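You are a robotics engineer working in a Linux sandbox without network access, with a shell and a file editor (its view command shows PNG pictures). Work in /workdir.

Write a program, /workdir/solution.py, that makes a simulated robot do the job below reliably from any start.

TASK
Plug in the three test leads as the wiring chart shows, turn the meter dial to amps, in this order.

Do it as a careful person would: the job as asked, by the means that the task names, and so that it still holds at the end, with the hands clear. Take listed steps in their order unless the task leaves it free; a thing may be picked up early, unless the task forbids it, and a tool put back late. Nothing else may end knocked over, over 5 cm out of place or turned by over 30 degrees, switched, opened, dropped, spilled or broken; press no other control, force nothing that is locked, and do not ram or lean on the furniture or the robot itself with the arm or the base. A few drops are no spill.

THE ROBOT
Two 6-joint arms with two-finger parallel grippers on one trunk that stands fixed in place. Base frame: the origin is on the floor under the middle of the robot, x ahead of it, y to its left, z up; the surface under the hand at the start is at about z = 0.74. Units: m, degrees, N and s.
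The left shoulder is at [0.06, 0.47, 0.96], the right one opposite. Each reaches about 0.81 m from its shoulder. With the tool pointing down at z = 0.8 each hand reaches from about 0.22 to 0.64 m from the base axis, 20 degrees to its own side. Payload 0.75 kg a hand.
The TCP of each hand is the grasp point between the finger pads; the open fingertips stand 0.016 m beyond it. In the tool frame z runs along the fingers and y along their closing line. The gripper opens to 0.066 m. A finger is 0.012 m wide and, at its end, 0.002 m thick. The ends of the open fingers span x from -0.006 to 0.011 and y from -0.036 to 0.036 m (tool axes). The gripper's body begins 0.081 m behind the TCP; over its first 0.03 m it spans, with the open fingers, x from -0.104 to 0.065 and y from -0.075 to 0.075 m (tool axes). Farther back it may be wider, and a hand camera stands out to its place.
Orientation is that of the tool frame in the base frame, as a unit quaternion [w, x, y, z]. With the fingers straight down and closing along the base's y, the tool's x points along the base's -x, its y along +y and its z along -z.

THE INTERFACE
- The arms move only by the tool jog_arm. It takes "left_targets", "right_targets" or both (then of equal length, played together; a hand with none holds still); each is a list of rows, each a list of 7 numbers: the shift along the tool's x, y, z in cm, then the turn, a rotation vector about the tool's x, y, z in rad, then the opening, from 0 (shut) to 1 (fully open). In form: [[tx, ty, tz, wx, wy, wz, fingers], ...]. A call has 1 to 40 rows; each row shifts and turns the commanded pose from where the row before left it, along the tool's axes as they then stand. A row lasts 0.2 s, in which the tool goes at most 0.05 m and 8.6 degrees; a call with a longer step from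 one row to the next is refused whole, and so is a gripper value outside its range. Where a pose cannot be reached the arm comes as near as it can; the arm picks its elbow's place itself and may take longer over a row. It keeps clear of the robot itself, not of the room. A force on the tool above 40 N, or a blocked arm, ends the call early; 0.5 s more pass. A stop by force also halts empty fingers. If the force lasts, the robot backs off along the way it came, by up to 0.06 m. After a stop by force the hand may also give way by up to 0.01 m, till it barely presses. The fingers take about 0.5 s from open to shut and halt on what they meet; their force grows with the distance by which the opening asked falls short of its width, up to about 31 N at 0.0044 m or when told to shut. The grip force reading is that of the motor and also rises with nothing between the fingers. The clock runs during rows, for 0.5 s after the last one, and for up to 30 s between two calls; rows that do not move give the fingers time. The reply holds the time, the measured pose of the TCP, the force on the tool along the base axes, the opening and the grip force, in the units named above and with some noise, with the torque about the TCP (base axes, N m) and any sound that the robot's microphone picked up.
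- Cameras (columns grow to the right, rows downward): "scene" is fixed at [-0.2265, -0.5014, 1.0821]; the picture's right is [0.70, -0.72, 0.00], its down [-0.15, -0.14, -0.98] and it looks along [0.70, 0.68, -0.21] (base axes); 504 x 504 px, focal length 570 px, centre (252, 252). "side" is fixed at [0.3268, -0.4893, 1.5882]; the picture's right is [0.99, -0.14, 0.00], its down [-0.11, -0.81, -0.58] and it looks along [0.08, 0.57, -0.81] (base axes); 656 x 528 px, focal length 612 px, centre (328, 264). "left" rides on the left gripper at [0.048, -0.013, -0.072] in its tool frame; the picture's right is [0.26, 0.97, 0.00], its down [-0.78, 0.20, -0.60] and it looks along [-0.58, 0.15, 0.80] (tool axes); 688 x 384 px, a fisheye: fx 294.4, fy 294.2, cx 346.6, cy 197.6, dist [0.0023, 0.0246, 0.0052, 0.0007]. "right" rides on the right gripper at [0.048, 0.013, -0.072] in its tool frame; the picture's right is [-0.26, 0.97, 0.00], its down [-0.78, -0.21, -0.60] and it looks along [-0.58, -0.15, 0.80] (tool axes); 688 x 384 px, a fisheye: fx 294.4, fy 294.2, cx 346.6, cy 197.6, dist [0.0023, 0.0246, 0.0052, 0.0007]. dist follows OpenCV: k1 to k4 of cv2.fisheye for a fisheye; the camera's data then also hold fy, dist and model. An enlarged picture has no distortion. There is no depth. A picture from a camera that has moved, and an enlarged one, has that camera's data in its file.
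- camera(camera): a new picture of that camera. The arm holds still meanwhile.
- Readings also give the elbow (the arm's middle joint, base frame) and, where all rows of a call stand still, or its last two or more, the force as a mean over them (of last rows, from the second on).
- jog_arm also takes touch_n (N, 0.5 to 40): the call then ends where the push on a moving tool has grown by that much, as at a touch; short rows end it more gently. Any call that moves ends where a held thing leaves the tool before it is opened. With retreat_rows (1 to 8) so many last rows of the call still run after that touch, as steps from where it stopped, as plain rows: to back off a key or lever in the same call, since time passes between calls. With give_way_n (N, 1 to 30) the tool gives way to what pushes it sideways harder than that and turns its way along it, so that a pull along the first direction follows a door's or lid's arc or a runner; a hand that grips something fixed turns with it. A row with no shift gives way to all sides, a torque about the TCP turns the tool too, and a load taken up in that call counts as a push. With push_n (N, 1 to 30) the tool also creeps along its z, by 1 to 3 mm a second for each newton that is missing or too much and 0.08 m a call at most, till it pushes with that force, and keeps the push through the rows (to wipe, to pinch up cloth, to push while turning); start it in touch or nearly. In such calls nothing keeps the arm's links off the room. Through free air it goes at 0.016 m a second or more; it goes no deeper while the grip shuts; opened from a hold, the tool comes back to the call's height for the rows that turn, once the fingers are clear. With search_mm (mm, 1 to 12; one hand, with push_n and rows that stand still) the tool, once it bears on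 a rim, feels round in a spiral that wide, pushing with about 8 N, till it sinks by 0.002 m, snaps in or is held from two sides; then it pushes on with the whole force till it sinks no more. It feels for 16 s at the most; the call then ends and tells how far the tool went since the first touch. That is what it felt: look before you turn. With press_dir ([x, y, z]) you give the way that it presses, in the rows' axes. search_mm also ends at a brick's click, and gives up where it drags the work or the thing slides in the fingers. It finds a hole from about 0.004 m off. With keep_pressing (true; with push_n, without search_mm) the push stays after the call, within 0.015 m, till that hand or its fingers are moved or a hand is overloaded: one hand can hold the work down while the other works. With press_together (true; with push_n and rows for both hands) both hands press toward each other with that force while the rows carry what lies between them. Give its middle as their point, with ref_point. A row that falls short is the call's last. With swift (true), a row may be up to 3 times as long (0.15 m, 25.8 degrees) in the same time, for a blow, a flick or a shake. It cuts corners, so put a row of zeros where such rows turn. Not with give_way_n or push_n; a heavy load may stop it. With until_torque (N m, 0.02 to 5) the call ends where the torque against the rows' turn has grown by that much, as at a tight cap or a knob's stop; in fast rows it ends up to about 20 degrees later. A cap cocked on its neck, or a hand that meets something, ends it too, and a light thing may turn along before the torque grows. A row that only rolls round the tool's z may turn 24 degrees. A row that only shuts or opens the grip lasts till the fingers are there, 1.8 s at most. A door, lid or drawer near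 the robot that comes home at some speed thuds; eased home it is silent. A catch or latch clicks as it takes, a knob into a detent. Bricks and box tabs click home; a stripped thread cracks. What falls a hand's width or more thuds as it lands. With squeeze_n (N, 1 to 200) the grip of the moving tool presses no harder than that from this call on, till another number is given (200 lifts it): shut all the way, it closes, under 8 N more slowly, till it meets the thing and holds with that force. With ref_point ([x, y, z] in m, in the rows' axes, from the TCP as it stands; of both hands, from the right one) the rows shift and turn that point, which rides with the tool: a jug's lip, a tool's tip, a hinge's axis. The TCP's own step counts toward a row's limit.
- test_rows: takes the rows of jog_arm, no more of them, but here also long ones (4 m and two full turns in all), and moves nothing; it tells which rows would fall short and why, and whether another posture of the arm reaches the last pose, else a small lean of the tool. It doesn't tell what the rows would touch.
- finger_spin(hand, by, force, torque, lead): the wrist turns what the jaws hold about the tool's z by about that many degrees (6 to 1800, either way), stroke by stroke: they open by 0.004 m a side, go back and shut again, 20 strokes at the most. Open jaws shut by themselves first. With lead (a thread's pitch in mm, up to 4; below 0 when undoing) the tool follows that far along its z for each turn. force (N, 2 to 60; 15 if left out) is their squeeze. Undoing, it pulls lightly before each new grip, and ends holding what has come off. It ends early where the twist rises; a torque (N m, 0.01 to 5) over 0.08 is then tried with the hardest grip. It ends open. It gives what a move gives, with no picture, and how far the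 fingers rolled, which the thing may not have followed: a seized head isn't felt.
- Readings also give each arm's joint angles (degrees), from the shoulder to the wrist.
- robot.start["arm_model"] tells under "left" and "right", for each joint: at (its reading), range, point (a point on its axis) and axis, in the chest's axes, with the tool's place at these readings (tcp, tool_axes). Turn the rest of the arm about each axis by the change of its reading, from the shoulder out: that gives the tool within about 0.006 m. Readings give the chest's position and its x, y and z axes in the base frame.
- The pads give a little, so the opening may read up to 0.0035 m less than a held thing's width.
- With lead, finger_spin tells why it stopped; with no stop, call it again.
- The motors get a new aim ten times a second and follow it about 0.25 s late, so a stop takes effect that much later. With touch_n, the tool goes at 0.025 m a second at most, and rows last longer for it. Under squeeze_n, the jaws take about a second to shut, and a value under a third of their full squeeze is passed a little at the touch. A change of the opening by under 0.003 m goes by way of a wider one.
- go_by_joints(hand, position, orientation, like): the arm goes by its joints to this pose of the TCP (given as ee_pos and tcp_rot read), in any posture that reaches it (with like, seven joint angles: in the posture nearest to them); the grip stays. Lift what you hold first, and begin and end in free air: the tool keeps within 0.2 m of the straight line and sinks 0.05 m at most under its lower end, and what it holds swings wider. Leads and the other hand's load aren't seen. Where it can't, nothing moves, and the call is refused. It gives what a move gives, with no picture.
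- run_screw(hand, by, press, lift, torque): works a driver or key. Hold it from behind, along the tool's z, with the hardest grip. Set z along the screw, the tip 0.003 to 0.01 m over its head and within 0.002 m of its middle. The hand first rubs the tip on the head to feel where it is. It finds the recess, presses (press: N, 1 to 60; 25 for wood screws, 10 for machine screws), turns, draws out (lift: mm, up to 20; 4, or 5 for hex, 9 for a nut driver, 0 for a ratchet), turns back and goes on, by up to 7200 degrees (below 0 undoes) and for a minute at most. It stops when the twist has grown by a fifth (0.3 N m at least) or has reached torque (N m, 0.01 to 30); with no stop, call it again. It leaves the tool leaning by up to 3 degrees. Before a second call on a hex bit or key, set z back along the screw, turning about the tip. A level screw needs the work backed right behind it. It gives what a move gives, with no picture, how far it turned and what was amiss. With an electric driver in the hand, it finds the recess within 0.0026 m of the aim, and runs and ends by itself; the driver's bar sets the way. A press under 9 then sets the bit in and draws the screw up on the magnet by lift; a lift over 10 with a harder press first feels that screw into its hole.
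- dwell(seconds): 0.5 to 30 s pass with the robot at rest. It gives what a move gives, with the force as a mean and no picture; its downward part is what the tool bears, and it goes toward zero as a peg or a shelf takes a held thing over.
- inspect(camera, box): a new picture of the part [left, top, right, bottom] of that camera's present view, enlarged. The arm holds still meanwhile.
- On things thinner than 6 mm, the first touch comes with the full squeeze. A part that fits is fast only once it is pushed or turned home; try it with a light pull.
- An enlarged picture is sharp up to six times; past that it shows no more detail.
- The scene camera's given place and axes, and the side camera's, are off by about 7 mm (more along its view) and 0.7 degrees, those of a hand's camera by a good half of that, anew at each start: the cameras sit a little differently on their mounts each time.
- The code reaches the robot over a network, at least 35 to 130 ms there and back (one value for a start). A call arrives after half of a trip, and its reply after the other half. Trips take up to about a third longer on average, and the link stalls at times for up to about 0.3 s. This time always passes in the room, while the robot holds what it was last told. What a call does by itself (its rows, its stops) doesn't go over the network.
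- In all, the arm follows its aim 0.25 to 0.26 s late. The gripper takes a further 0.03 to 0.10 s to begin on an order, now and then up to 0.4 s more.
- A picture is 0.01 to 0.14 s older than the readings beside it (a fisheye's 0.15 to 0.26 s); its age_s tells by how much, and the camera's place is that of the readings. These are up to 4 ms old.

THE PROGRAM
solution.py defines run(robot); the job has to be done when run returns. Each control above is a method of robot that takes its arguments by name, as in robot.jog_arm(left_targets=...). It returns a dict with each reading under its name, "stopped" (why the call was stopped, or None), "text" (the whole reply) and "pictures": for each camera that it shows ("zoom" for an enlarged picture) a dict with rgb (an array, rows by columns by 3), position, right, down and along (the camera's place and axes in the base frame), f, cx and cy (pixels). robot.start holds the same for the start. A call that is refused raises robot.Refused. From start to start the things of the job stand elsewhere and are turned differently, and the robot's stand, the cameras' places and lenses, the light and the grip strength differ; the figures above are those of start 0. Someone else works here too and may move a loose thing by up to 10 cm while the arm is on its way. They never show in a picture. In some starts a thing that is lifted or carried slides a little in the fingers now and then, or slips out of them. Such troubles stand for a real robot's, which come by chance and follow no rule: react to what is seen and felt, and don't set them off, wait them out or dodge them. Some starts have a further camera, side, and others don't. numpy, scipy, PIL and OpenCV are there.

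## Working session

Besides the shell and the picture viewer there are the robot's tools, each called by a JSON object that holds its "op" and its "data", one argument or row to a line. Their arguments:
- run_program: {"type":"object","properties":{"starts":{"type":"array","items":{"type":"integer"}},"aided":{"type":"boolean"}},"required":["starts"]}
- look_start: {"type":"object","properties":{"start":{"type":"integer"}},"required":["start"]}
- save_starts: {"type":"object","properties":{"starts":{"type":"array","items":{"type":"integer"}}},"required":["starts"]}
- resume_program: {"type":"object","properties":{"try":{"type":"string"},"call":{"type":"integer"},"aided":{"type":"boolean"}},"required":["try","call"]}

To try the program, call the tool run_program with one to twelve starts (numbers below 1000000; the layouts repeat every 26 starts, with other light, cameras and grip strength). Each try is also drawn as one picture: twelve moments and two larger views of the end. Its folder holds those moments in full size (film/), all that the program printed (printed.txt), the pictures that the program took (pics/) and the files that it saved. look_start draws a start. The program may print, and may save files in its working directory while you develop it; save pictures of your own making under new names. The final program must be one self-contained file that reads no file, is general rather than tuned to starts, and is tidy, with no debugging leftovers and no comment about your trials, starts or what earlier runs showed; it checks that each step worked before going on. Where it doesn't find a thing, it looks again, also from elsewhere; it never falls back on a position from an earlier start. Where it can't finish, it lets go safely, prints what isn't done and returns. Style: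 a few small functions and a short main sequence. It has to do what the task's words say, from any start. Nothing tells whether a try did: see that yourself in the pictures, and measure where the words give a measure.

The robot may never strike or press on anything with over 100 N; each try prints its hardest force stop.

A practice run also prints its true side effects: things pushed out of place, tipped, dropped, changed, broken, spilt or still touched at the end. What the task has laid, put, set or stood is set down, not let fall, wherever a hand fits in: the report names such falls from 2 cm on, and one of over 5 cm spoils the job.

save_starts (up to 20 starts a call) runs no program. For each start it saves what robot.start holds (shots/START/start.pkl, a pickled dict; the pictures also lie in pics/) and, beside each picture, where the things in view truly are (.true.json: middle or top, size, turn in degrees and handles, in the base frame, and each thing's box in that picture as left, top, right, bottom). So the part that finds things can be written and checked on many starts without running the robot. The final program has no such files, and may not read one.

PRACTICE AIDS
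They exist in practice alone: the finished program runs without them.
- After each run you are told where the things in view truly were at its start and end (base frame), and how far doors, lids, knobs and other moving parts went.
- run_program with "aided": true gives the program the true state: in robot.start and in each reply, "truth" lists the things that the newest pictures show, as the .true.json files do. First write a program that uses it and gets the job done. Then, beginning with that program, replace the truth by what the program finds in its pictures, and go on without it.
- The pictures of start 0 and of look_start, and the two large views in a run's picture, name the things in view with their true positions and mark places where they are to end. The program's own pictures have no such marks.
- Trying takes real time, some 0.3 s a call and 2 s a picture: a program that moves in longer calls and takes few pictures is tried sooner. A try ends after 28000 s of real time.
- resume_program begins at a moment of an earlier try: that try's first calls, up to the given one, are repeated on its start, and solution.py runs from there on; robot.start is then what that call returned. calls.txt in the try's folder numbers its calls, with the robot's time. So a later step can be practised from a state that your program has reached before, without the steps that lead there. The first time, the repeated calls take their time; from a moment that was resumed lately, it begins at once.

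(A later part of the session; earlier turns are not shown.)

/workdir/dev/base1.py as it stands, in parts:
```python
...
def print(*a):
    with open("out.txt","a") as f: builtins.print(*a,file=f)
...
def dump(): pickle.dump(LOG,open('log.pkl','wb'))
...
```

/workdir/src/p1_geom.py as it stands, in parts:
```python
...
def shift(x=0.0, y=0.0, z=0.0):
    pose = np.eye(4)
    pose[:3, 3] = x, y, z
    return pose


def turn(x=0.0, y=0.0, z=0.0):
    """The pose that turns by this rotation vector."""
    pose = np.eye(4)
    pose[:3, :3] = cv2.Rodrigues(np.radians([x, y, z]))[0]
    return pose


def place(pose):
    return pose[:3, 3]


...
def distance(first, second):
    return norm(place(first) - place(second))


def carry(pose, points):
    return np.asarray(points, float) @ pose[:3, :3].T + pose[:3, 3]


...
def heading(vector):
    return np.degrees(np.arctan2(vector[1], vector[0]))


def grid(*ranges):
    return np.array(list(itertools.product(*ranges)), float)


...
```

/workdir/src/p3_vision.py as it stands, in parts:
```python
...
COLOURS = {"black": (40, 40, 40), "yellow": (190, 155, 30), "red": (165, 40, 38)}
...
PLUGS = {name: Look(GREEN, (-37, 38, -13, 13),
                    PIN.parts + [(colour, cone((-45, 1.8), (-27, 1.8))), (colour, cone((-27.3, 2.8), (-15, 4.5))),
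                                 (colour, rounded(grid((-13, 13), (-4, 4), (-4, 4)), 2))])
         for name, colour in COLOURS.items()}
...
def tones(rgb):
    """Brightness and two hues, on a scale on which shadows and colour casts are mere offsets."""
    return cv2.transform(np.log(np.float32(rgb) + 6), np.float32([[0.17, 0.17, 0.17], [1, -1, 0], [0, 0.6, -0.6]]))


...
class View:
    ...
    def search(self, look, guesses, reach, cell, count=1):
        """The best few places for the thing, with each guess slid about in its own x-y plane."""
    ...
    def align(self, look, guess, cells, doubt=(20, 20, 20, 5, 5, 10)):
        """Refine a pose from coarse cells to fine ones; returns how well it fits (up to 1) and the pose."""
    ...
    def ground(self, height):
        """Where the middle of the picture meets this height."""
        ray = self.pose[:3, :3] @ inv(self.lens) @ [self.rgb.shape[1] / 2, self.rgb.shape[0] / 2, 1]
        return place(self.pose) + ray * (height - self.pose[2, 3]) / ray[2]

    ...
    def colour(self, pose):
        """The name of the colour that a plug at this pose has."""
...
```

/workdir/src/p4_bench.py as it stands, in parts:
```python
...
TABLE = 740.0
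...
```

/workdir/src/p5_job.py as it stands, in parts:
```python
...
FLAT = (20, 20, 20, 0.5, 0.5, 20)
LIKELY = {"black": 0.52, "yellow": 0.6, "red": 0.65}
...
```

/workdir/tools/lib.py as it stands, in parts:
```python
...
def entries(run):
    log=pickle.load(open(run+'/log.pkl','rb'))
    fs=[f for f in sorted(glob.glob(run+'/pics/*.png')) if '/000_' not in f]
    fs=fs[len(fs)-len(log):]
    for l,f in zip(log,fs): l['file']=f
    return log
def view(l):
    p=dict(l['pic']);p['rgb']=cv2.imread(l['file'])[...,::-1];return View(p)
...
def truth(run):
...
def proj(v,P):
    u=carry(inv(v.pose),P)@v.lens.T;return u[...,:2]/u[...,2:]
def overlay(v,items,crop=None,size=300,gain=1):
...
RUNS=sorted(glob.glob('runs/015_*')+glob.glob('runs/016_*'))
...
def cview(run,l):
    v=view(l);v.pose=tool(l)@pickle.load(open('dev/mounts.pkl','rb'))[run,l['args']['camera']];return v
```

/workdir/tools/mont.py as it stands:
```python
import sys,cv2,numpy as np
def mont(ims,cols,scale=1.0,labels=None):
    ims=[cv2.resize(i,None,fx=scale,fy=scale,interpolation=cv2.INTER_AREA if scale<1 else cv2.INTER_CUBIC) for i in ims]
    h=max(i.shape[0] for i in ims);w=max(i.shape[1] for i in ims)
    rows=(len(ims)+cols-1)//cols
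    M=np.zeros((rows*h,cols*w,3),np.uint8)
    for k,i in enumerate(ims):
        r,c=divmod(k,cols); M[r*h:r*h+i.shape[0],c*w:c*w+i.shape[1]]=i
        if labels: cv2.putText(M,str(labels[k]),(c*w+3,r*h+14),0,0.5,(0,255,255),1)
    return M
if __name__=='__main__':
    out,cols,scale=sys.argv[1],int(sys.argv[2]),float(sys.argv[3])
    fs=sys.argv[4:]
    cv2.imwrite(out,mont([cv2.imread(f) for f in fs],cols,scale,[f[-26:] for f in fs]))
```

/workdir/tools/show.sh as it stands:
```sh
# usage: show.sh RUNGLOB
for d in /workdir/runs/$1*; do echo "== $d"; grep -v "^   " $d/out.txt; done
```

View /workdir/start0/pics/000_side.png

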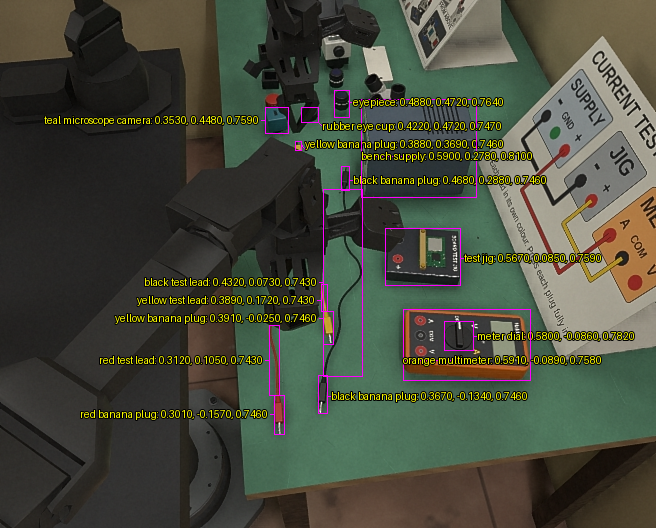

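```bash
cd /workdir && sh tools/show.sh 028_start0 | cut -c1-180 | head -130
```

```text
== /workdir/runs/028_start0
mount left 0.41 [ 0.7  2.7 -7.1]
LOOK left [540. 190.] {'supply': '(507 291 740|-98)', 'jig': '(566 85 770|-105)'} ['black 0.65 (475 292 747|73)']
mount left 0.39 [-1.7  4.9 -3.8]
LOOK left [540.  20.] {'jig': '(574 85 770|-105)', 'meter': '(591 -90 776|-104)'} []
MARK 5 t 12.5
mount left 0.72 [ 0.3  3.8 -6.3]
LOOK left [475.1 292. ] {'supply': '(503 286 740|-98)'} ['red 0.91 (328 372 741|85)', 'yellow 0.84 (393 370 747|88)', 'black 0.65 (471 286 741|73)']
SHIFT black (471 286 741|73) left to (415 245 746|73) hold [0.63, -0.42, -0.65] 1.0
sight black 0.43 (474 292 745|74) [ 6.4 -1.4  4.5] [ 0.3 -0.2  0.2]
sight black 0.47 (474 290 747|74) [-1.5 -0.5  1.5] [ 0.8 -0.4  0.2]
tilt [-1.1 -0.8 -0.8]
  step [-8.3  0.2 -0.6] [0 0 0] s [0 0 1] F [ 4 -7  7]
  step [-7.7 -0.5  0.2] [0 0 0] s [4 0 0] F [12 -9 13]
  down [-7.7 -0.3  0.3] [0 0 0] s [ 1  1 -2] F [ 8 -3  6]
sight black 0.5 (475 289 747|74) [ 0.4 -0.4  0.5] [ 1.  -0.4  0.2]
at plug [ 0.6  0.  -7.2] strain [-1.6  0.6 -1.4]
closed [  0.6  10.1 -11.1]
TROUBLE #18 the plug isn't in the fingers
LOOK left [502.7 285.7] {'supply': '(503 285 740|-98)'} ['yellow 0.82 (394 370 742|88)', 'black 0.63 (478 283 738|70)']
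LOOK left [574.5  85.2] {'jig': '(575 83 770|-105)'} []
mount right 0.67 [ 3.9 -1.1 -4.6]
LOOK right [590.7 -90.3] {'meter': '(592 -86 776|-102)'} []
MARK 29 t 68.9
LOOK left [478.3 283.3] {'supply': '(503 286 740|-98)'} ['yellow 0.85 (394 370 749|88)', 'red 0.84 (329 373 741|85)', 'black 0.65 (477 285 741|70)']
SHIFT black (477 285 741|70) left to (415 274 746|70) hold [0.63, -0.42, -0.65] 1.0
sight black 0.43 (479 291 745|70) [ 6.  -0.1  3.5] [ 0.4 -0.2  0.2]
sight black 0.45 (480 288 747|70) [-1.8 -1.7  1.8] [ 1.1 -0.5  0.2]
tilt [-1.7 -1.5 -0.9]
  step [-7.2  0.1 -0.9] [0 0 0] s [1 0 1] F [ 9 -7 11]
  step [-7.2 -0.7  1.2] [0 0 0] s [6 1 0] F [15 -8 14]
  down [-7.3 -0.7  1.1] [0 0 0] s [ 2  1 -1] F [ 9 -7 10]
sight black 0.48 (483 287 747|70) [ 1.  -1.7 -0.1] [ 1.7 -0.5 -0.3]
at plug [ 1.3 -0.5 -7.4] strain [-0.8  0.6 -2. ]
closed [ 1.1  4.1 -6.6]
in hand 0.26 [-2.3  1.5 -0. ] [0. 0. 0.] tip 0.43 [-0.3 -0.2  0. ]
  step [-15.1   0.3  -0.1] [0 0 0] s [0 0 0] F [ 6 -6  6]
  step [-11.8   0.3   0.3] [0 0 0] s [1 0 0] F [ 8 -7  7]
  step [-10.8  -0.2   1. ] [0 0 0] s [ 5  0 -1] F [ 15 -11   9]
  down [-10.8  -0.5   1.3] [0 0 0] s [ 2  1 -1] F [ 9 -4  5]
MARK 53 t 107.5
LOOK left [415.  273.8] {'supply': '(504 283 740|-98)'} ['red 0.89 (330 368 748|85)', 'yellow 0.82 (395 368 745|87)', 'black 0.66 (420 271 740|71)']
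PICK black (420 271 740|71) left for ('supply', '-') hold [0.64, -0.0, -0.77]
sight black 0.63 (417 278 744|72) [5.6 5.4 3.4] [ 0.1 -0.   1.2]
sight black 0.56 (419 275 746|72) [-1.7 -2.7  2.5] [-0.1  0.  -0. ]
tilt [-1.8 -1.6 -0.1]
  step [-7.8 -0.1 -0.1] [0 0 0] s [0 0 0] F [  4 -10   9]
  step [-3.2  1.5 -1.1] [0 1 0] s [ 0 -1  1] F [  5 -10   8]
  step [-0.8  0.5  0.3] [-1  0  0] s [ 2 -2  1] F [  8 -11  10]
  step [-0.6  0.1  0.8] [-1  0  1] s [ 6 -2  0] F [ 15 -13  14]
  down [-0.8  0.2  0.2] [-1  1  1] s [2 0 0] F [ 6 -7  8]
sight black 0.51 (420 274 746|72) [ 0.6 -0.2 -0.5] [-0.1 -0.   0.6]
at plug [ 0.3 -0.1 -1.3] strain [-0.2  0.5 -1.8]
closed [ 0.3  0.1 -1.2]
in hand 0.44 [-0.1 -0.7  0. ] [-0.   0.   0.1] tip 0.41 [ 0.5  1.3 -0. ]
MARK 70 t 133.7
INSERT ('supply', '-') left bearing [11. 80.]
socket 0.71 moved [1.2 5.4 3.1] tilt [-2.5  1.7  0. ]
socket 0.61 moved [0.5 1.1 0.6] tilt [-2.1  1.7  0. ]
  step [-5.7 -0.7 -0.6] [0 0 0] s [0 1 1] F [ 8 -3 -5]
  step [-3.3  0.7  0.1] [0 0 0] s [ 0 -1  0] F [10 -3 -3]
  step [-0.5  0.1  0.2] [0 0 1] s [ 0 -1  0] F [ 9 -3 -4]
  step [ 1.   0.7 -0.3] [0 0 0] s [ 1 -1  0] F [ 9 -2 -4]
  step [ 2.9  0.4 -1.1] [0 0 0] s [ 1 -2  1] F [10 -4 -4]
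  step [ 5.   0.6 -1.3] [0 0 0] s [ 2 -2  3] F [11 -4 -4]
  step [ 7.6  0.7 -1.3] [0 0 0] s [ 2 -3  4] F [11 -5 -3]
  step [ 8.5  0.6 -1.3] [0 0 0] s [ 3 -4  5] F [11 -5 -2]
  step [10.   1.2 -1.6] [0 0 0] s [ 4 -5  7] F [14 -7 -2]
  push 3 [11.7  0.9 -1.5] [0 0 0] s [0 0 1] F [ 7 -1 -5]
  push 5 [12.1  1.  -1.8] [0 0 0] s [2 0 2] F [16 -4 -5]
  push 7 [12.4  1.2 -1.8] [0 0 0] s [4 0 4] F [17 -4 -6]
  push 9 [13.1  1.  -1.5] [0 0 0] s [5 1 5] F [17 -5 -5]
  push 11 [14.1  1.  -1.3] [0 0 0] s [6 1 7] F [14 -3 -3]
EVENT #90  ['heard: snap']
  push 13 [15.5  1.2 -1.6] [0 0 0] s [7 2 8] F [16 -3 -1]
socket 0.47 moved [-0.3  1.   0.3] tilt [-2.1  1.  -0. ]
RESULT ('supply', '-') True pin at [16.4  0.4 -1.4] [-0.2 -0.9  0.4]
MARK 95 t 159.8
mount right 0.59 [-3.9  2.5 12.9]
LOOK right [ 370. -190.] {} ['red 0.87 (310 -154 747|-91)']
mount right 0.42 [0.8 0.3 1.4]
LOOK right [ 370. -320.] {} ['red 0.86 (310 -158 742|-92)']
mount right 0.74 [ 3.8 -1.  -4.4]
LOOK right [370. -60.] {'jig': '(571 91 770|-103)'} ['red 0.87 (302 -147 750|-92)']
LOOK left [370. 190.] {'jig': '(566 77 770|-105)'} ['red 0.89 (335 368 741|84)', 'yellow 0.79 (401 367 741|88)']
LOOK left [370.  60.] {'jig': '(573 77 770|-105)'} ['red 0.70 (294 -145 754|-94)']
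LOOK left [370. 320.] {'supply': '(502 282 740|-98)'} ['red 0.88 (328 367 747|84)', 'yellow 0.78 (393 366 745|88)']
LOOK right [ 490. -200.] {'meter': '(591 -86 776|-102)'} []
LOOK right [ 490. -350.] {} []
LOOK right [490. -50.] {'meter': '(592 -87 776|-102)', 'jig': '(569 87 770|-103)'} []
LOOK left [490.  90.] {'jig': '(571 81 770|-105)', 'meter': '(589 -95 776|-104)'} ['yellow 0.66 (389 -19 747|-93)']
LOOK left [490. 230.] {'supply': '(506 287 740|-98)'} ['yellow 0.85 (397 371 747|88)']
LOOK left [490. 370.] {'supply': '(500 286 740|-97)'} ['yellow 0.85 (390 370 750|88)']
LOOK right [ 270. -200.] {} ['red 0.81 (311 -151 746|-91)']
LOOK right [ 270. -350.] {} []
LOOK right [270. -50.] {} ['red 0.80 (308 -149 747|-91)']
LOOK left [270.  90.] {} []
LOOK left [270. 230.] {} ['red 0.86 (331 370 746|84)']
LOOK left [270. 370.] {'supply': '(500 278 740|-98)'} ['red 0.86 (327 363 745|84)', 'yellow 0.76 (392 362 744|87)']
LOOK right [ 370. -190.] {} ['red 0.90 (311 -155 750|-92)']
LOOK right [ 370. -320.] {} ['red 0.87 (310 -159 743|-92)']
LOOK right [370. -60.] {'jig': '(571 90 770|-103)'} ['red 0.86 (302 -145 752|-92)']
LOOK left [370. 190.] {'jig': '(567 77 770|-105)'} ['red 0.89 (335 367 745|85)', 'yellow 0.81 (400 368 742|88)']
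LOOK left [370.  60.] {'jig': '(574 78 770|-105)'} ['red 0.69 (295 -144 756|-94)']
LOOK left [370. 320.] {'supply': '(502 283 740|-98)'} ['red 0.89 (328 367 751|85)', 'yellow 0.80 (392 367 749|87)']
LOOK right [ 490. -200.] {'meter': '(591 -87 776|-102)'} []
LOOK right [ 490. -350.] {} []
LOOK right [490. -50.] {'meter': '(592 -87 776|-102)', 'jig': '(568 86 770|-103)'} []
LOOK left [490.  90.] {'jig': '(570 81 770|-105)'} []
LOOK left [490. 230.] {} ['yellow 0.86 (392 378 746|88)']
LOOK left [490. 370.] {} ['yellow 0.87 (383 374 745|88)']
LOOK right [ 270. -200.] {} ['red 0.84 (310 -153 748|-91)']
LOOK right [ 270. -350.] {} []
LOOK right [270. -50.] {} ['red 0.83 (307 -149 748|-92)']
LOOK left [270.  90.] {} []
LOOK left [270. 230.] {} ['red 0.87 (330 370 746|84)']
LOOK left [270. 370.] {} ['red 0.87 (320 367 747|84)', 'yellow 0.76 (385 366 743|87)']
LOOK right [ 370. -190.] {} ['red 0.80 (307 -147 747|-91)']
LOOK right [ 370. -320.] {} []
LOOK right [370. -60.] {} ['red 0.81 (306 -146 746|-91)']
LOOK left [370. 190.] {'jig': '(562 73 770|-103)'} ['yellow 0.76 (393 367 730|89)']
LOOK left [370.  60.] {'jig': '(573 77 770|-105)'} ['red 0.79 (297 -155 743|-94)']
LOOK left [370. 320.] {'supply': '(504 282 740|-97)'} ['red 0.88 (330 366 742|85)', 'yellow 0.78 (396 366 741|88)']
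LOOK right [ 490. -200.] {'meter': '(595 -80 776|-101)'} []
LOOK right [ 490. -350.] {} []
LOOK right [490. -50.] {'meter': '(593 -83 776|-101)'} []
LOOK left [490.  90.] {'jig': '(570 80 770|-105)'} []
LOOK left [490. 230.] {'supply': '(504 285 740|-97)'} ['yellow 0.76 (396 370 741|88)']
LOOK left [490. 370.] {'supply': '(500 283 740|-97)'} ['yellow 0.80 (392 367 741|88)']
LOOK right [ 270. -200.] {} ['red 0.78 (309 -140 746|-92)']
```

```bash
cd /workdir && sh tools/show.sh 028_start2 | grep -v "^sight\|^mount\|^tilt\|^closed" | cut -c1-150 | head -190
```

```text
== /workdir/runs/028_start2
LOOK left [540. 190.] {'supply': '(581 218 740|-61)'} []
LOOK left [540.  20.] {'meter': '(545 -103 776|-88)', 'jig': '(602 35 770|-74)'} ['yellow 0.83 (367 -54 746|-90)']
MARK 5 t 13.0
LOOK left [370. 190.] {} ['red 0.87 (238 299 751|94)', 'yellow 0.80 (395 369 762|87)', 'black 0.74 (314 212 736|109)']
PICK black (314 212 736|109) left for ('supply', '-') hold [0.64, -0.0, -0.77]
  step [-10.    0.1  -0.5] [0 0 0] s [0 0 1] F [  4 -11   6]
  step [-6.1  0.7 -0.3] [0 0 1] s [ 1 -1  0] F [  5 -11   7]
  step [-1.8  0.1  0.2] [0 0 1] s [ 1 -1  0] F [  6 -12   8]
  step [-1.8  0.   0.3] [0 0 1] s [ 5 -1  0] F [ 14 -15   9]
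  down [-1.9  0.1  0.2] [0 0 2] s [ 1  1 -1] F [  6 -11   6]
at plug [-1.5 -1.3 -1.5] strain [-0.8  0.6 -1. ]
in hand 0.27 [-1.5  0.2 -0. ] [-0.   0.   0.1] tip 0.44 [0.  0.3 0. ]
MARK 22 t 41.1
INSERT ('supply', '-') left bearing [13. 90.]
socket 0.61 moved [ -8.4 -18.3   9.4] tilt [-1.6  5.4  0. ]
socket 0.64 moved [-1.5 -2.5  1.7] tilt [-1.   5.8  0. ]
  step [-2.7  0.4 -0.1] [0 0 0] s [0 0 0] F [ 5 -9 -4]
  step [-0.7  0.2 -0.7] [0 0 0] s [ 0 -1  1] F [ 5 -9 -4]
  step [ 1.2 -0.1 -0.3] [0 0 0] s [1 0 1] F [ 7 -8 -5]
  step [ 1.4 -0.3 -0.6] [0 0 0] s [3 0 2] F [ 8 -9 -6]
  step [ 1.5 -0.4 -0.8] [0 0 0] s [5 0 2] F [11 -9 -7]
  push 3 [ 1.5 -0.5 -0.8] [0 0 0] s [4 3 1] F [ 8 -7 -6]
  push 5 [ 1.6 -0.4 -1. ] [0 0 0] s [6 4 2] F [ 8 -3 -5]
  push 7 [ 4.7  0.8 -0.6] [0 0 0] s [6 4 2] F [ 6 -3 -3]
socket 0.62 moved [-0.1  0.3 -0. ] tilt [-0.8  5.   0. ]
  push 3 [ 7.3  1.  -1. ] [0 0 0] s [4 2 1] F [ 8 -7 -5]
  push 5 [ 8.2  1.1 -0.9] [0 0 0] s [5 4 2] F [ 7 -4 -4]
  push 7 [ 9.9  1.4 -0.5] [0 0 0] s [7 5 2] F [ 6 -7 -3]
  push 9 [11.1  1.5 -0.8] [0 0 0] s [10  7  3] F [10 -7 -3]
  push 11 [12.3  1.2 -0.8] [0 0 0] s [13  9  4] F [ 14 -11  -4]
  push 13 [13.   1.3 -0.7] [0 0 0] s [16 10  5] F [ 16 -11  -4]
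  push 15 [15.2  0.4 -0.2] [-1 -1  1] s [17 12  6] F [15 -3 -5]
EVENT #47  ['heard: snap']
  push 17 [17.1  0.1 -1.1] [ 0  0 -2] s [19 14  7] F [15  7 -4]
socket 0.51 moved [ 0.   0.7 -0.9] tilt [-0.6  4.8  0. ]
RESULT ('supply', '-') True pin at [17.5  0.3  0. ] [-0.3  0.2 -0.6]
MARK 52 t 70.8
LOOK right [ 370. -190.] {'meter': '(539 -110 776|-90)'} ['red 0.90 (243 -255 742|-87)']
LOOK right [ 370. -320.] {'meter': '(533 -108 776|-90)'} ['red 0.91 (236 -254 741|-87)']
LOOK right [370. -60.] {} ['yellow 0.80 (378 -78 739|-91)', 'black 0.62 (438 -192 752|-89)']
PICK black (438 -192 752|-89) right for ('jig', '-') hold [0.44, 0.11, -0.89]
  step [-13.7   1.5  -2.2] [ 0 -1 -1] s [ 5 -2  2] F [11 18 17]
  step [-14.1   1.1  -1.3] [ 0 -1 -1] s [ 5 -1  1] F [17 20 21]
EVENT #67 stopped in row 1 (right hand): the force on the tool passed its limit at 40 N (the readings are from after the stop); the commanded pose is 
TROUBLE #67 the right arm stopped early
LOOK left [580.5 195.4] {'supply': '(580 217 740|-61)'} []
LOOK right [ 532.6 -107.8] {'meter': '(539 -110 776|-90)', 'jig': '(598 23 770|-76)'} ['black 0.68 (424 -171 741|-91)']
MARK 77 t 132.9
LOOK right [ 424.1 -171.2] {'meter': '(539 -110 776|-90)', 'jig': '(599 24 770|-76)'} ['yellow 0.84 (362 -58 740|-92)', 'black 0.67 (424 -172 740|-91)
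PICK black (424 -172 740|-91) right for ('jig', '-') hold [0.44, 0.22, -0.87]
  step [-8.3 -0.1 -1.5] [ 0 -1 -1] s [0 0 1] F [ 4 12 10]
  step [-8.2  0.4 -0.5] [ 0 -1 -1] s [4 0 0] F [13 18 16]
  step [-8.5  0.8 -0.2] [-1 -1 -2] s [ 5 -1  0] F [18 19 20]
  step [-8.6  0.6 -0.1] [ 0 -1 -2] s [ 5 -1  0] F [24 20 22]
EVENT #89 stopped in row 1 (right hand): the force on the tool passed its limit at 40 N (the readings are from after the stop); the commanded pose is 
TROUBLE #89 the right arm stopped early
LOOK left [579.7 216.5] {'supply': '(581 216 740|-61)'} []
LOOK right [ 539.  -110.3] {'meter': '(539 -110 776|-90)', 'jig': '(598 24 770|-76)'} ['black 0.69 (424 -171 741|-91)']
MARK 99 t 179.3
LOOK right [ 424.1 -171.3] {'meter': '(539 -110 776|-90)', 'jig': '(600 24 770|-76)'} ['yellow 0.84 (363 -58 741|-92)', 'black 0.66 (424 -172 739|-91)
PICK black (424 -172 739|-91) right for ('jig', '-') hold [0.44, 0.22, -0.87]
  step [-8.3 -0.4  0.5] [0 0 0] s [ 1  0 -1] F [ 5 13 11]
  step [-8.2 -0.   0.6] [ 0  0 -1] s [ 4  0 -1] F [12 16 14]
  step [-8.2  0.1  0.8] [ 0  0 -1] s [ 4  0 -1] F [17 16 15]
  step [-8.5  0.1  0.9] [ 0  0 -2] s [ 5  0 -1] F [22 20 17]
  step [-8.5  0.1  1. ] [ 0  0 -2] s [ 4  0 -1] F [27 14 15]
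EVENT #112 stopped in row 1 (right hand): the force on the tool passed its limit at 40 N (the readings are from after the stop); the commanded pose is
TROUBLE #112 the right arm stopped early
LOOK left [580.6 216.2] {'supply': '(581 216 740|-61)'} []
LOOK right [ 539.4 -110.2] {'meter': '(539 -109 776|-90)', 'jig': '(597 23 770|-76)'} []
MARK 122 t 226.3
LOOK right [ 424.5 -172.2] {'meter': '(539 -110 776|-90)', 'jig': '(600 24 770|-76)'} ['black 0.66 (424 -172 740|-91)']
PICK black (424 -172 740|-91) right for ('jig', '-') hold [0.44, 0.22, -0.87]
  step [-8.2 -1.4 -0.4] [ 0 -1 -1] s [2 1 0] F [4 9 6]
  step [-8.3 -1.2  0.3] [ 0  0 -1] s [5 1 0] F [12 18 15]
  step [-8.3 -1.2  0.6] [ 0  0 -2] s [ 5  1 -1] F [19 18 16]
EVENT #133 stopped in row 1 (right hand): the force on the tool passed its limit at 40 N (the readings are from after the stop); the commanded pose is
TROUBLE #133 the right arm stopped early
LOOK left [580.6 215.8] {'supply': '(581 216 740|-61)'} []
LOOK right [ 539.3 -110.2] {'meter': '(539 -110 776|-90)', 'jig': '(598 23 770|-76)'} []
MARK 143 t 271.8
LOOK right [ 424.  -172.2] {'meter': '(539 -111 776|-90)', 'jig': '(600 24 770|-76)'} ['yellow 0.84 (363 -58 741|-92)', 'black 0.65 (424 -172 740|-91)
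PICK black (424 -172 740|-91) right for ('jig', '-') hold [0.44, 0.22, -0.87]
  step [-7.7 -0.1 -0.9] [ 0  0 -1] s [1 0 1] F [ 6 14 12]
  step [-7.8  0.2 -0.3] [ 0  0 -1] s [6 0 1] F [13 17 16]
  down [-7.9  0.1 -0.5] [ 0  0 -1] s [ 4 -1 -1] F [ 8 13 12]
TROUBLE #154 the black plug isn't where it was seen
LOOK left [580.8 216.2] {'supply': '(581 216 740|-61)'} []
LOOK right [ 539.4 -110.5] {'meter': '(540 -109 776|-90)', 'jig': '(598 23 770|-76)'} []
MARK 164 t 316.0
LOOK right [ 424.  -172.2] {'meter': '(539 -110 776|-90)', 'jig': '(599 24 770|-76)'} ['yellow 0.84 (362 -58 741|-92)', 'black 0.66 (424 -172 739|-91)
PICK black (424 -172 739|-91) right for ('jig', '-') hold [0.44, 0.22, -0.87]
  step [-9.9  0.4 -0.2] [0 0 0] s [1 0 0] F [ 4 13 10]
  step [-7.8  0.4 -0. ] [ 0  0 -1] s [2 0 0] F [ 8 15 11]
  step [-7.9  0.5  0.2] [ 0  0 -1] s [ 7 -1  0] F [16 15 14]
  down [-7.9  0.5 -0.1] [ 0  0 -1] s [ 1  0 -1] F [ 6 13 10]
at plug [ 0.3  3.4 -9. ] strain [-0.8 -0.4 -1.2]
in hand 0.43 [-0.6  0.4 -0. ] [-0.  0.  0.] tip 0.31 [-0.2 -0.7 -0. ]
MARK 180 t 340.5
INSERT ('jig', '-') right bearing [  6. -80.]
socket 0.74 moved [ -4.8 -13.   -8.7] tilt [2.1 2.8 0. ]
socket 0.72 moved [1.7 2.3 0.7] tilt [2.7 2.9 0. ]
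  step [-8.6 -1.4 -1.2] [-1  0  0] s [2 1 1] F [  5  -6 -11]
  step [-5.3  0.4 -0.4] [-1 -1  0] s [-1  0  0] F [  6  -6 -13]
  step [-2.6  0.6  0.2] [-1 -1  0] s [ 0 -1  0] F [  6  -6 -12]
  step [-0.2  0.5 -0. ] [-1 -1  0] s [ 0 -1  0] F [  6  -7 -15]
  step [-0.2  0.1 -0.5] [-1 -1  0] s [ 2 -1  0] F [  8  -7 -12]
  step [-0.3 -0.1 -1. ] [-1 -1  0] s [ 5 -1  1] F [  9  -8 -14]
  push 3 [-0.9 -0.7 -2. ] [0 0 0] s [10  2  2] F [ 11  -7 -11]
  push 5 [-1.1 -0.7 -2. ] [0 0 0] s [15  3  4] F [ 11  -6 -10]
  push 7 [-1.  -0.6 -2. ] [0 0 0] s [20  3  6] F [11 -3 -6]
socket 0.67 moved [-0.3 -0.3 -0.1] tilt [2.8 3.  0. ]
touch [-0.7 -0.9 -2.4] [ 0.  -0.6 -4.9]
  slide [ 0.4  0.2 -4.8] [ 1 -1  0] s [8 1 3] F [ 7 -2 -6]
  slide [ 0.2  0.  -3.4] [ 1 -1  0] s [8 1 4] F [ 4 -1  1]
  slide [2.9 0.5 0.3] [ 2 -1  1] s [6 0 3] F [ 6 -3  2]
  push 3 [ 5.3 -0.7 -0.3] [1 0 0] s [7 3 2] F [4 4 3]
  push 5 [ 7.7 -0.5 -0.2] [0 0 0] s [12  3  4] F [4 1 4]
  push 7 [ 9.6 -0.8 -0.1] [0 0 0] s [18  4  5] F [8 1 3]
  push 9 [10.8 -0.3  0.4] [0 0 0] s [24  5  7] F [10 -4 -5]
EVENT #204  ['heard: snap']
  push 11 [15.1 -0.4  0.8] [0 0 0] s [26  6  8] F [13 -3 -3]
MARK 209 t 372.0
LOOK left [395.  369.4] {'supply': '(590 225 740|-61)'} ['yellow 0.81 (388 346 749|88)', 'red 0.72 (231 276 738|94)']
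PICK yellow (388 346 749|88) left for ('jig', '+') hold [0.64, -0.0, -0.77]
TROUBLE #216 the yellow plug isn't where it was seen
LOOK left [590.  224.6] {'supply': '(582 216 740|-61)'} []
LOOK right [ 539.1 -109.8] {'meter': '(540 -110 776|-90)', 'jig': '(598 23 770|-76)'} []
MARK 225 t 414.7
LOOK left [388.2 346.5] {'supply': '(591 226 740|-61)'} ['red 0.90 (232 277 738|93)', 'yellow 0.80 (389 347 748|88)']
PICK yellow (389 347 748|88) left for ('jig', '+') hold [0.64, -0.0, -0.77]
  step [-8.4  0.3  0.2] [0 0 0] s [1 0 0] F [ 5 -6  5]
  step [-4.3  0.6 -0.6] [0 0 1] s [ 0 -1  1] F [ 5 -7  6]
  step [-1.3 -0.4  0.7] [0 0 1] s [2 0 0] F [ 8 -8  9]
  step [-1.1 -0.6  0.9] [0 0 1] s [ 6  0 -1] F [17 -8  9]
  down [-1.3 -0.7  0.8] [-1  0  1] s [ 3  2 -1] F [ 9 -4  4]
at plug [ 0.2 -3.4 -4.3] strain [-1.2  1.6 -2.9]
in hand 0.57 [-1.  -0.5  0. ] [0.  0.  0.2] tip 0.39 [ 0.4  0.3 -0. ]
MARK 243 t 446.0
INSERT ('jig', '+') left bearing [   0. -170.]
socket 0.46 moved [14.1 18.9 -5.1] tilt [-2.4 -1.2  0. ]
socket 0.54 moved [-0.3 -1.8  1.4] tilt [-2.6 -1.9 -0. ]
  step [-5.2 -0.1 -1.1] [-1  0 -1] s [0 0 1] F [3 2 0]
  step [-3.3 -0.3 -0.2] [-1 -1 -1] s [1 0 0] F [ 4  0 -3]
  step [ 0.2 -0.1  0.2] [-1 -1 -1] s [0 0 0] F [ 4  0 -1]
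  step [ 1.8 -0.3  0.1] [-1 -1 -1] s [1 1 0] F [ 5 -2 -7]
  step [ 2.3 -0.3  0.2] [-1 -1 -1] s [3 1 0] F [ 7 -4 -8]
  step [ 4.3 -0.2 -0. ] [-1 -1 -1] s [3 1 0] F [  7  -5 -11]
  step [ 7.6 -0.3  0.2] [-1 -1 -1] s [2 2 0] F [  7  -6 -13]
  step [ 8.7 -0.5  0.1] [-1 -1 -1] s [ 4  2 -1] F [  8  -9 -15]
  push 3 [10.1 -0.1 -1.2] [0 0 0] s [9 2 3] F [ 9 -3 -6]
  push 5 [10.6  0.1 -1.1] [0 0 0] s [15  3  5] F [11 -1 -4]
  push 7 [11.9  0.3 -1.3] [0 0 0] s [19  4  7] F [13  1 -1]
  push 9 [12.5  0.4 -1.2] [0 0 0] s [25  5  9] F [15 -2 -6]
  push 11 [12.8  0.3 -1.4] [0 1 0] s [30  6 11] F [16  3  1]
  push 13 [12.9  0.5 -1.2] [-1  0  1] s [34  7 13] F [18 -2 -5]
  push 15 [13.3 -1.1 -0.3] [-1 -2  0] s [39 10 15] F [ 20  -6 -13]
EVENT #264  ['heard: snap']
  push 17 [13.2 -0.4 -1.7] [-1  0 -1] s [44  9 19] F [23  7  8]
socket 0.38 moved [-2.1  0.7  0.6] tilt [-2.1 -1.8 -0. ]
RESULT ('jig', '+') True pin at [15.6 -0.9 -1.7] [-0.8 -0.  -0.3]
MARK 269 t 474.2
LOOK right [362.2 -57.9] {} ['yellow 0.80 (381 -72 751|-179)']
PICK yellow (381 -72 751|-179) right for ('meter', 'COM') hold [0.44, -0.11, -0.89]
  step [-7.2  0.2 -0. ] [0 0 0] s [0 0 0] F [ 4 18 17]
  step [-3.3  1.   0.1] [0 0 0] s [ 1 -1  0] F [ 4 19 18]
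  step [-3.3  0.9  0.2] [0 0 0] s [ 6 -2  0] F [7 9 7]
  down [-3.2  0.7  0.2] [0 0 0] s [ 4 -2 -2] F [ 7 -1 -4]
at plug [-2.6  1.5 -2.8] strain [-1.5 -1.7 -4.1]
in hand 0.57 [-2.5  0.1 -0. ] [-0.   0.  -0.2] tip 0.26 [-0.1 -0.5 -0. ]
MARK 286 t 503.4
INSERT ('meter', 'COM') right bearing [  8. -90.]
socket 0.67 moved [-11.1 -18.3  -3.8] tilt [1.6 3.1 0. ]
socket 0.66 moved [0.4 0.6 1.5] tilt [ 1.6  3.4 -0. ]
  step [-1.8  0.9  1.2] [ 0 -2  0] s [-2 -1 -1] F [  4 -10  -6]
  step [-1.8 -3.  -0.6] [-1 -1  0] s [ 0  2 -1] F [ 5 -6 -5]
  step [ 0.8 -1.1 -0.2] [ 0 -2  0] s [0 3 0] F [ 4 -4 -4]
  step [ 2.  -0.2  0.6] [ 0 -2  0] s [ 1  3 -1] F [ 5 -6 -6]
  step [ 4.1 -0.5  1. ] [ 0 -2  0] s [ 2  4 -2] F [ 7 -6 -6]
  step [ 7.2 -0.4  0.8] [ 0 -2  0] s [ 1  4 -3] F [ 8 -9 -7]
  step [ 9.2 -0.5  0.9] [ 0 -2  0] s [ 1  5 -4] F [  8 -10 -11]
  step [ 9.7 -0.7  0.9] [ 0 -2  0] s [ 3  5 -4] F [ 13 -10 -13]
  step [10.6 -0.8  0.3] [ 0 -2  0] s [ 5  6 -5] F [ 14 -10 -15]
  push 3 [10.4 -1.8 -0.4] [ 1 -1 -1] s [6 3 2] F [11 -2 -5]
  push 5 [10.6 -1.8 -0.3] [ 1  0 -1] s [8 4 3] F [13 -3 -6]
  push 7 [11.2 -1.8 -0.3] [ 1  0 -1] s [11  5  4] F [14 -3 -4]
  push 9 [12.1 -1.6  0.2] [ 1  0 -1] s [14  6  4] F [11 -2 -2]
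EVENT #305  ['heard: snap']
  push 11 [15.  -1.5  0.1] [ 1  0 -1] s [15  7  5] F [12 -2 -2]
```

```bash
cd /workdir && cat tools/feas.py; cat > tools/col.py <<'E'
from lib import *
rows=[]
for run in sorted(glob.glob('runs/02*')+glob.glob('runs/01[789]*')):
    try: E=entries(run)
    except Exception as e: continue
    for l in E:
        if 'plug' in l and 'pose' in l:
            v=view(l); v.pose=l['pose']
            px=proj(v,carry(l['plug'],grid(range(-10,11,2),(-2,0,2),[5]))); c,r=np.int32(np.clip(px,0,v.rgb.shape[0]-1)).T
            rows.append((l['colour'],np.median(v.rgb[r,c],axis=0),np.median(v.rgb.reshape(-1,3),axis=0),run[5:]))
for run in RUNS:
    F,PL=truth(run)
    for l in entries(run):
        try: v=cview(run,l)
        except Exception: continue
        for c_,p in PL:
            u=proj(v,place(p))
            if (u>60).all() and (u<v.rgb.shape[0]-60).all():
                g=v.search(PLUGS[c_],[p],35,2)[0]; s,q=v.align(PLUGS[c_],g,(1.5,.8),FLAT)
                if s>LIKELY[c_]:
                    px=proj(v,carry(q,grid(range(-10,11,2),(-2,0,2),[5]))); c,r=np.int32(np.clip(px,0,v.rgb.shape[0]-1)).T
                    rows.append((c_,np.median(v.rgb[r,c],axis=0),np.median(v.rgb.reshape(-1,3),axis=0),run[5:]))
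pickle.dump(rows,open('dev/cols.pkl','wb'))
for c in COLOURS:
    A=np.array([tones([[r[1]]])[0,0] for r in rows if r[0]==c]); B=np.array([tones([[r[2]]])[0,0] for r in rows if r[0]==c])
    np.set_printoptions(precision=2)
    print(c,len(A),tones([[COLOURS[c]]])[0,0]); print(np.percentile(np.c_[A,A[:,0]-B[:,0]],[0,2,50,98,100],axis=0).T)
E
time python3 tools/col.py
```

```text
import json,glob,pickle,numpy as np
exec(open('src/p1_geom.py').read()+open('src/p2_arm.py').read())
np.set_printoptions(precision=0, suppress=True, linewidth=200)
class R: start=pickle.load(open('shots/0/start.pkl','rb'))
A=[Arm(R,'left'),Arm(R,'right')]
def layout(s):
    T={}
    for f in sum([glob.glob(f'shots/{k}/pics/*.true.json') for k in (s,s+26)],[]):
        d=json.load(open(f))
        for t in d if isinstance(d,list) else d['things']: T[(t['name'],tuple(np.round(t['centre'],2)))]=t
    return list(T.values())
def plugs(T):
    out={}
    for c in('red','yellow','black'):
        L=[t for t in T if t['name']==c+' test lead']
        for t in T:
            if t['name']==c+' banana plug' and L:
                p=np.array(t['centre'])*1000;e=min(np.array(L[0]['corners'])*1000,key=lambda e:norm(e-p))
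                out[c,'L' if p[1]>L[0]['centre'][1]*1000 else 'R']=shift(*p)@turn(z=heading(p-e))
    return out
def G(lean): return shift(-3)@turn(y=-lean)@turn(x=180)@shift(z=-13)
if __name__=='__main__':
  for s in range(0,26,3):
    T=layout(s);print('==',s)
    for k,P in sorted(plugs(T).items()): print(k,place(P)[:2],round(heading(P[:,0])),*[(a.side[0],a.inverse(P@G(38))) for a in A if a.slack(P@G(38))>0])
    for t in T:
        D=shift(*np.multiply(t['centre'],1000))@turn(z=t.get('yaw',0))
        if t['name']=='bench supply':
            for x in(-30,30):
                S=D@shift(x,-105,-32)@turn(z=90);print('sup',t['yaw'],*[(a.side[0],a.inverse(S@G(38))) for a in A if a.slack(S@G(38))>-12])
        for n,o in(('test jig',(0,-42,26)),('orange multimeter',(-13,-68,33))):
            if t['name']==n:
                p=carry(D,o);print(n,p,*[(a.side[0],[h for h in range(90,271,15) if a.slack(shift(*p)@turn(z=h)@turn(y=90)@G(38))>0]) for a in A])
black 134 [1.95 0.   0.  ]
[[ 1.79  1.87  2.12  2.3   2.37]
 [-0.08 -0.07 -0.01  0.79  0.84]
 [-0.04 -0.04 -0.01  0.04  0.05]
 [-0.38 -0.28 -0.12  0.11  0.2 ]]
yellow 99 [2.37 0.2  0.9 ]
[[ 1.98  2.18  2.5   2.6   2.61]
 [ 0.1   0.11  0.16  0.24  0.24]
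 [ 0.39  0.4   0.54  0.76  1.06]
 [-0.24  0.04  0.23  0.34  0.39]]
red 77 [2.17 1.31 0.03]
[[ 2.1   2.13  2.29  2.45  2.52]
 [ 0.58  0.59  0.79  1.02  1.05]
 [-0.02 -0.02  0.03  0.09  0.1 ]
 [-0.1  -0.07  0.07  0.26  0.28]]
real	0m20.649s
user	0m23.972s
sys	0m0.648s
```

```bash
cd /workdir && grep -n "pic\|^LOOK" runs/028_start0/out.txt | sed -n '38,52p' | cut -c1-120; cat > tools/adj.py <<'E'
from lib import *
run='runs/028_start0'; E=entries(run); ims=[]
for l in E:
    if 95<l['n']<135:
        v=view(l); v.pose=l['pose']; p=shift(385,-25,746)@turn(z=-90); u=proj(v,place(p))
        if (u>40).all() and (u<v.rgb.shape[0]-40).all():
            out=[]
            guesses=[p@turn(z=y) for y in range(-36,37,12)]
            for c in ('black','yellow'):
                for g in v.search(PLUGS[c],guesses,60,2,count=3):
                    s,q=v.align(PLUGS[c],g,(1.5,.8),FLAT); out.append((c,v.colour(q),round(float(s),2),place(q).round().tolist()))
            print(l['n'],out)
            ims.append(overlay(v,[(PLUGS['red']._replace(parts=[]),p)],2.2,320,1.3))
cv2.imwrite('v/o.png',np.hstack(ims[:4]))
E
python3 tools/adj.py
```

```text
239:LOOK left [370. 190.] {'jig': '(566 77 770|-105)'} ['red 0.89 (335 368 741|84)', 'yellow 0.79 (401 367 741|88)']
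242:   #108 pic
244:LOOK left [370.  60.] {'jig': '(573 77 770|-105)'} ['red 0.70 (294 -145 754|-94)']
247:   #110 pic
249:LOOK left [370. 320.] {'supply': '(502 282 740|-98)'} ['red 0.88 (328 367 747|84)', 'yellow 0.78 (393 366 745|88)']
254:   #113 pic
256:LOOK right [ 490. -200.] {'meter': '(591 -86 776|-102)'} []
259:   #115 pic
261:LOOK right [ 490. -350.] {} []
264:   #117 pic
266:LOOK right [490. -50.] {'meter': '(592 -87 776|-102)', 'jig': '(569 87 770|-103)'} []
271:   #120 pic
273:LOOK left [490.  90.] {'jig': '(571 81 770|-105)', 'meter': '(589 -95 776|-104)'} ['yellow 0.66 (389 -19 747|-93)']
276:   #122 pic
278:LOOK left [490. 230.] {'supply': '(506 287 740|-98)'} ['yellow 0.85 (397 371 747|88)']
99 [('black', 'black', 0.41, [337.0, -80.0, 755.0]), ('black', 'black', 0.3, [433.0, 1.0, 755.0]), ('black', 'black', 0.38, [331.0, -44.0, 753.0]), ('yellow', 'black', 0.2, [414.0, -50.0, 747.0]), ('yellow', 'black', 0.12, [433.0, 0.0, 746.0]), ('yellow', 'black', 0.13, [339.0, -76.0, 746.0])]
103 [('black', 'black', 0.6, [418.0, -47.0, 740.0]), ('black', 'black', 0.2, [404.0, 30.0, 741.0]), ('black', 'yellow', 0.18, [402.0, -1.0, 741.0]), ('yellow', 'yellow', 0.61, [392.0, -22.0, 763.0]), ('yellow', 'yellow', 0.3, [397.0, -1.0, 752.0]), ('yellow', 'black', 0.34, [400.0, 29.0, 752.0])]
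106 [('black', 'black', 0.3, [336.0, -14.0, 747.0]), ('black', 'black', 0.35, [339.0, 11.0, 748.0]), ('black', 'black', 0.4, [413.0, 7.0, 755.0]), ('yellow', 'black', 0.15, [339.0, 1.0, 746.0]), ('yellow', 'black', 0.12, [341.0, 25.0, 746.0]), ('yellow', 'black', 0.11, [336.0, -23.0, 746.0])]
108 [('black', 'black', 0.6, [405.0, -47.0, 735.0]), ('black', 'black', 0.45, [323.0, -59.0, 762.0]), ('black', 'black', 0.35, [363.0, -63.0, 746.0]), ('yellow', 'yellow', 0.56, [385.0, -14.0, 748.0]), ('yellow', 'yellow', 0.27, [387.0, 3.0, 748.0]), ('yellow', 'black', 0.29, [391.0, 35.0, 749.0])]
117 [('black', 'black', 0.66, [416.0, -48.0, 740.0]), ('black', 'yellow', 0.31, [401.0, 36.0, 742.0]), ('black', 'black', 0.34, [413.0, -34.0, 741.0]), ('yellow', 'yellow', 0.71, [398.0, -21.0, 752.0]), ('yellow', 'yellow', 0.3, [402.0, -3.0, 748.0]), ('yellow', 'black', 0.36, [404.0, 24.0, 744.0])]
120 [('black', 'black', 0.59, [400.0, -39.0, 744.0]), ('black', 'yellow', 0.29, [387.0, 33.0, 741.0]), ('black', 'black', 0.23, [392.0, -14.0, 744.0]), ('yellow', 'yellow', 0.28, [388.0, 6.0, 749.0]), ('yellow', 'yellow', 0.65, [384.0, -12.0, 742.0]), ('yellow', 'yellow', 0.35, [384.0, -19.0, 745.0])]
127 [('black', 'black', 0.43, [418.0, -46.0, 746.0]), ('black', 'black', 0.22, [407.0, 32.0, 743.0]), ('black', 'yellow', 0.2, [405.0, 5.0, 742.0]), ('yellow', 'yellow', 0.55, [387.0, -29.0, 767.0]), ('yellow', 'black', 0.25, [402.0, 30.0, 748.0]), ('yellow', 'black', 0.27, [403.0, 7.0, 749.0])]
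131 [('black', 'black', 0.46, [417.0, -45.0, 745.0]), ('black', 'black', 0.22, [406.0, 29.0, 743.0]), ('black', 'yellow', 0.18, [405.0, -1.0, 744.0]), ('yellow', 'yellow', 0.58, [389.0, -20.0, 763.0]), ('yellow', 'black', 0.25, [399.0, 31.0, 750.0]), ('yellow', 'black', 0.25, [402.0, 5.0, 749.0])]
134 [('black', 'black', 0.46, [405.0, -50.0, 736.0]), ('black', 'black', 0.2, [390.0, 23.0, 746.0]), ('black', 'yellow', 0.15, [387.0, 0.0, 748.0]), ('yellow', 'yellow', 0.55, [377.0, -11.0, 758.0]), ('yellow', 'black', 0.27, [389.0, 37.0, 751.0]), ('yellow', 'yellow', 0.31, [381.0, -1.0, 754.0])]
```

View /workdir/v/o.png

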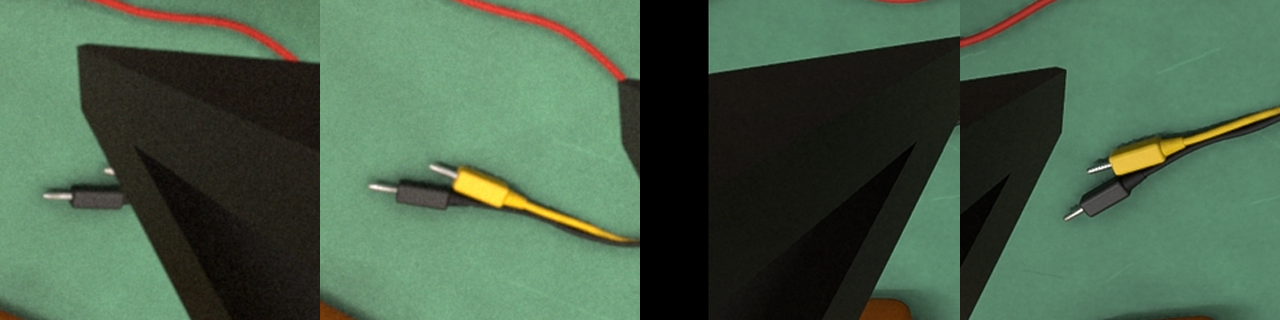

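```bash
cd /workdir && cat > tools/adj.py <<'E'
from lib import *
run='runs/028_start0'; E=entries(run)
for l in E:
    if l['n'] in (103,108,117,120,131):
        v=view(l); v.pose=l['pose']
        guesses=[shift(*v.ground(TABLE+6))@turn(z=y) for y in range(0,360,12)]; reach=.7*distance(v.pose,guesses[0])
        for c,p in (('black',shift(411,-46,746)),('yellow',shift(390,-18,746))):
          for w in ((-37,38,-13,13),(-24,36,-12,12)):
            t=time.time();H=v.search(PLUGS[c]._replace(window=w),guesses,reach,2,count=30);t=time.time()-t
            print(l['n'],c,w,round(t,2),[(i,sum(v.colour(k)==c for k in H[:i]),place(h)[:2].round().tolist(),round(heading(h[:,0])),v.colour(h)) for i,h in enumerate(H) if distance(h,p)<30])
E
python3 tools/adj.py
```

```text
103 black (-37, 38, -13, 13) 0.57 [(28, 23, [415.0, -49.0], -72, 'black')]
103 black (-24, 36, -12, 12) 0.58 [(23, 20, [414.0, -47.0], -72, 'black')]
103 yellow (-37, 38, -13, 13) 0.58 [(5, 5, [398.0, -17.0], -96, 'yellow')]
103 yellow (-24, 36, -12, 12) 0.55 [(6, 6, [399.0, -19.0], -96, 'yellow'), (8, 8, [400.0, 8.0], -84, 'yellow')]
108 black (-37, 38, -13, 13) 0.55 [(28, 23, [401.0, -43.0], -84, 'black')]
108 black (-24, 36, -12, 12) 0.53 [(27, 23, [401.0, -43.0], -84, 'black')]
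108 yellow (-37, 38, -13, 13) 0.54 [(5, 3, [385.0, -14.0], -96, 'yellow')]
108 yellow (-24, 36, -12, 12) 0.55 [(7, 5, [385.0, -14.0], -96, 'yellow')]
117 black (-37, 38, -13, 13) 0.71 [(14, 14, [416.0, -49.0], -72, 'black')]
117 black (-24, 36, -12, 12) 0.74 [(10, 10, [417.0, -49.0], -84, 'black')]
117 yellow (-37, 38, -13, 13) 0.74 [(8, 8, [398.0, -19.0], -96, 'yellow'), (14, 13, [399.0, 7.0], -96, 'yellow')]
117 yellow (-24, 36, -12, 12) 0.7 [(6, 6, [400.0, -19.0], -96, 'yellow'), (15, 13, [401.0, 5.0], -96, 'yellow')]
120 black (-37, 38, -13, 13) 0.58 [(7, 7, [400.0, -38.0], -84, 'black')]
120 black (-24, 36, -12, 12) 0.61 [(4, 4, [400.0, -38.0], -84, 'black')]
120 yellow (-37, 38, -13, 13) 0.6 [(1, 1, [383.0, -9.0], -96, 'yellow')]
120 yellow (-24, 36, -12, 12) 0.56 [(1, 1, [385.0, -11.0], -96, 'black')]
131 black (-37, 38, -13, 13) 0.58 []
131 black (-24, 36, -12, 12) 0.58 []
131 yellow (-37, 38, -13, 13) 0.57 [(3, 1, [399.0, -14.0], -96, 'yellow')]
131 yellow (-24, 36, -12, 12) 0.59 [(15, 4, [399.0, -14.0], -96, 'yellow')]
```

```bash
cd /workdir && grep -h -B3 "^EVENT.*\(body\|platform\|out of reach\)" runs/028_start[02]/out.txt | cut -c1-330 | head -40; grep -h -A1 "^closed" runs/02[5-8]*/out.txt | grep -o "w=.*" | sort | uniq -c
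```

```text
   faces [('meter', np.float64(0.21)), ('supply', np.float64(0.15)), ('jig', np.float64(0.14))]
LOOK right [ 270. -200.] {} ['red 0.78 (309 -140 746|-92)']
   #212 r27 t=552.5 rt=579 p=[ 113.4 -378.7  950.7] q=[ 94 -40 148 -17  87 127] F=[ 1.7 -0.7  4.4] w=65.9
EVENT #212  ["right hand out of reach, approached as far as the arm can: row 13 (row 13: the arm would meet the robot's body; short by 0.008 m and 5.0 degrees)"]
--
sight red 0.82 (239 278 746|89) [-6.7  7.   2.8] [ 0.   0.1 -1.2]
tilt [-5.3  5.3 -0.1]
   #318 l4 t=550.0 rt=565 p=[245.8 272.6 776.8] q=[ 58  35 111 -16  75 -23] F=[-3.9  7.3  4.6] w=23.7
EVENT #318  ["left hand out of reach, approached as far as the arm can: row 2 (row 2: the arm would meet the robot's body; short by 0.007 m and 2.0 degrees)"]
--
sight red 0.82 (239 278 746|89) [-6.4  7.   2.9] [ 0.1  0.1 -1. ]
tilt [-5.4  5.5 -0.6]
   #337 l3 t=604.5 rt=608 p=[246.1 270.7 778.1] q=[ 58  34 111 -16  74 -23] F=[-3.4  8.2  3.4] w=23.7
EVENT #337  ["left hand out of reach, approached as far as the arm can: row 1 (row 1: the arm would meet the robot's body; short by 0.005 m and 2.0 degrees)"]
--
sight red 0.82 (239 278 746|89) [-5.9  5.8  3.8] [ 0.1  0.1 -1.2]
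tilt [-5.4  4.9 -0.3]
   #356 l3 t=656.6 rt=647 p=[245.8 268.2 777.2] q=[ 59  35 111 -16  75 -22] F=[-4.   8.7  3.5] w=24.4
EVENT #356  ["left hand out of reach, approached as far as the arm can: row 1 (row 1: the arm would meet the robot's body; short by 0.004 m and 1.0 degrees)"]
--
sight red 0.82 (239 278 746|89) [-6.4  6.4  3.5] [ 0.1  0.1 -0.8]
tilt [-5.7  5.1 -0.8]
   #375 l3 t=708.0 rt=686 p=[246.5 269.3 777.4] q=[ 59  35 110 -16  75 -22] F=[-3.9  7.9  3.1] w=23.9
EVENT #375  ["left hand out of reach, approached as far as the arm can: row 1 (row 1: the arm would meet the robot's body; short by 0.003 m and 2.0 degrees)"]
      1 w=0.0
      1 w=10.6
      1 w=10.7
      6 w=10.9
      2 w=11.0
```

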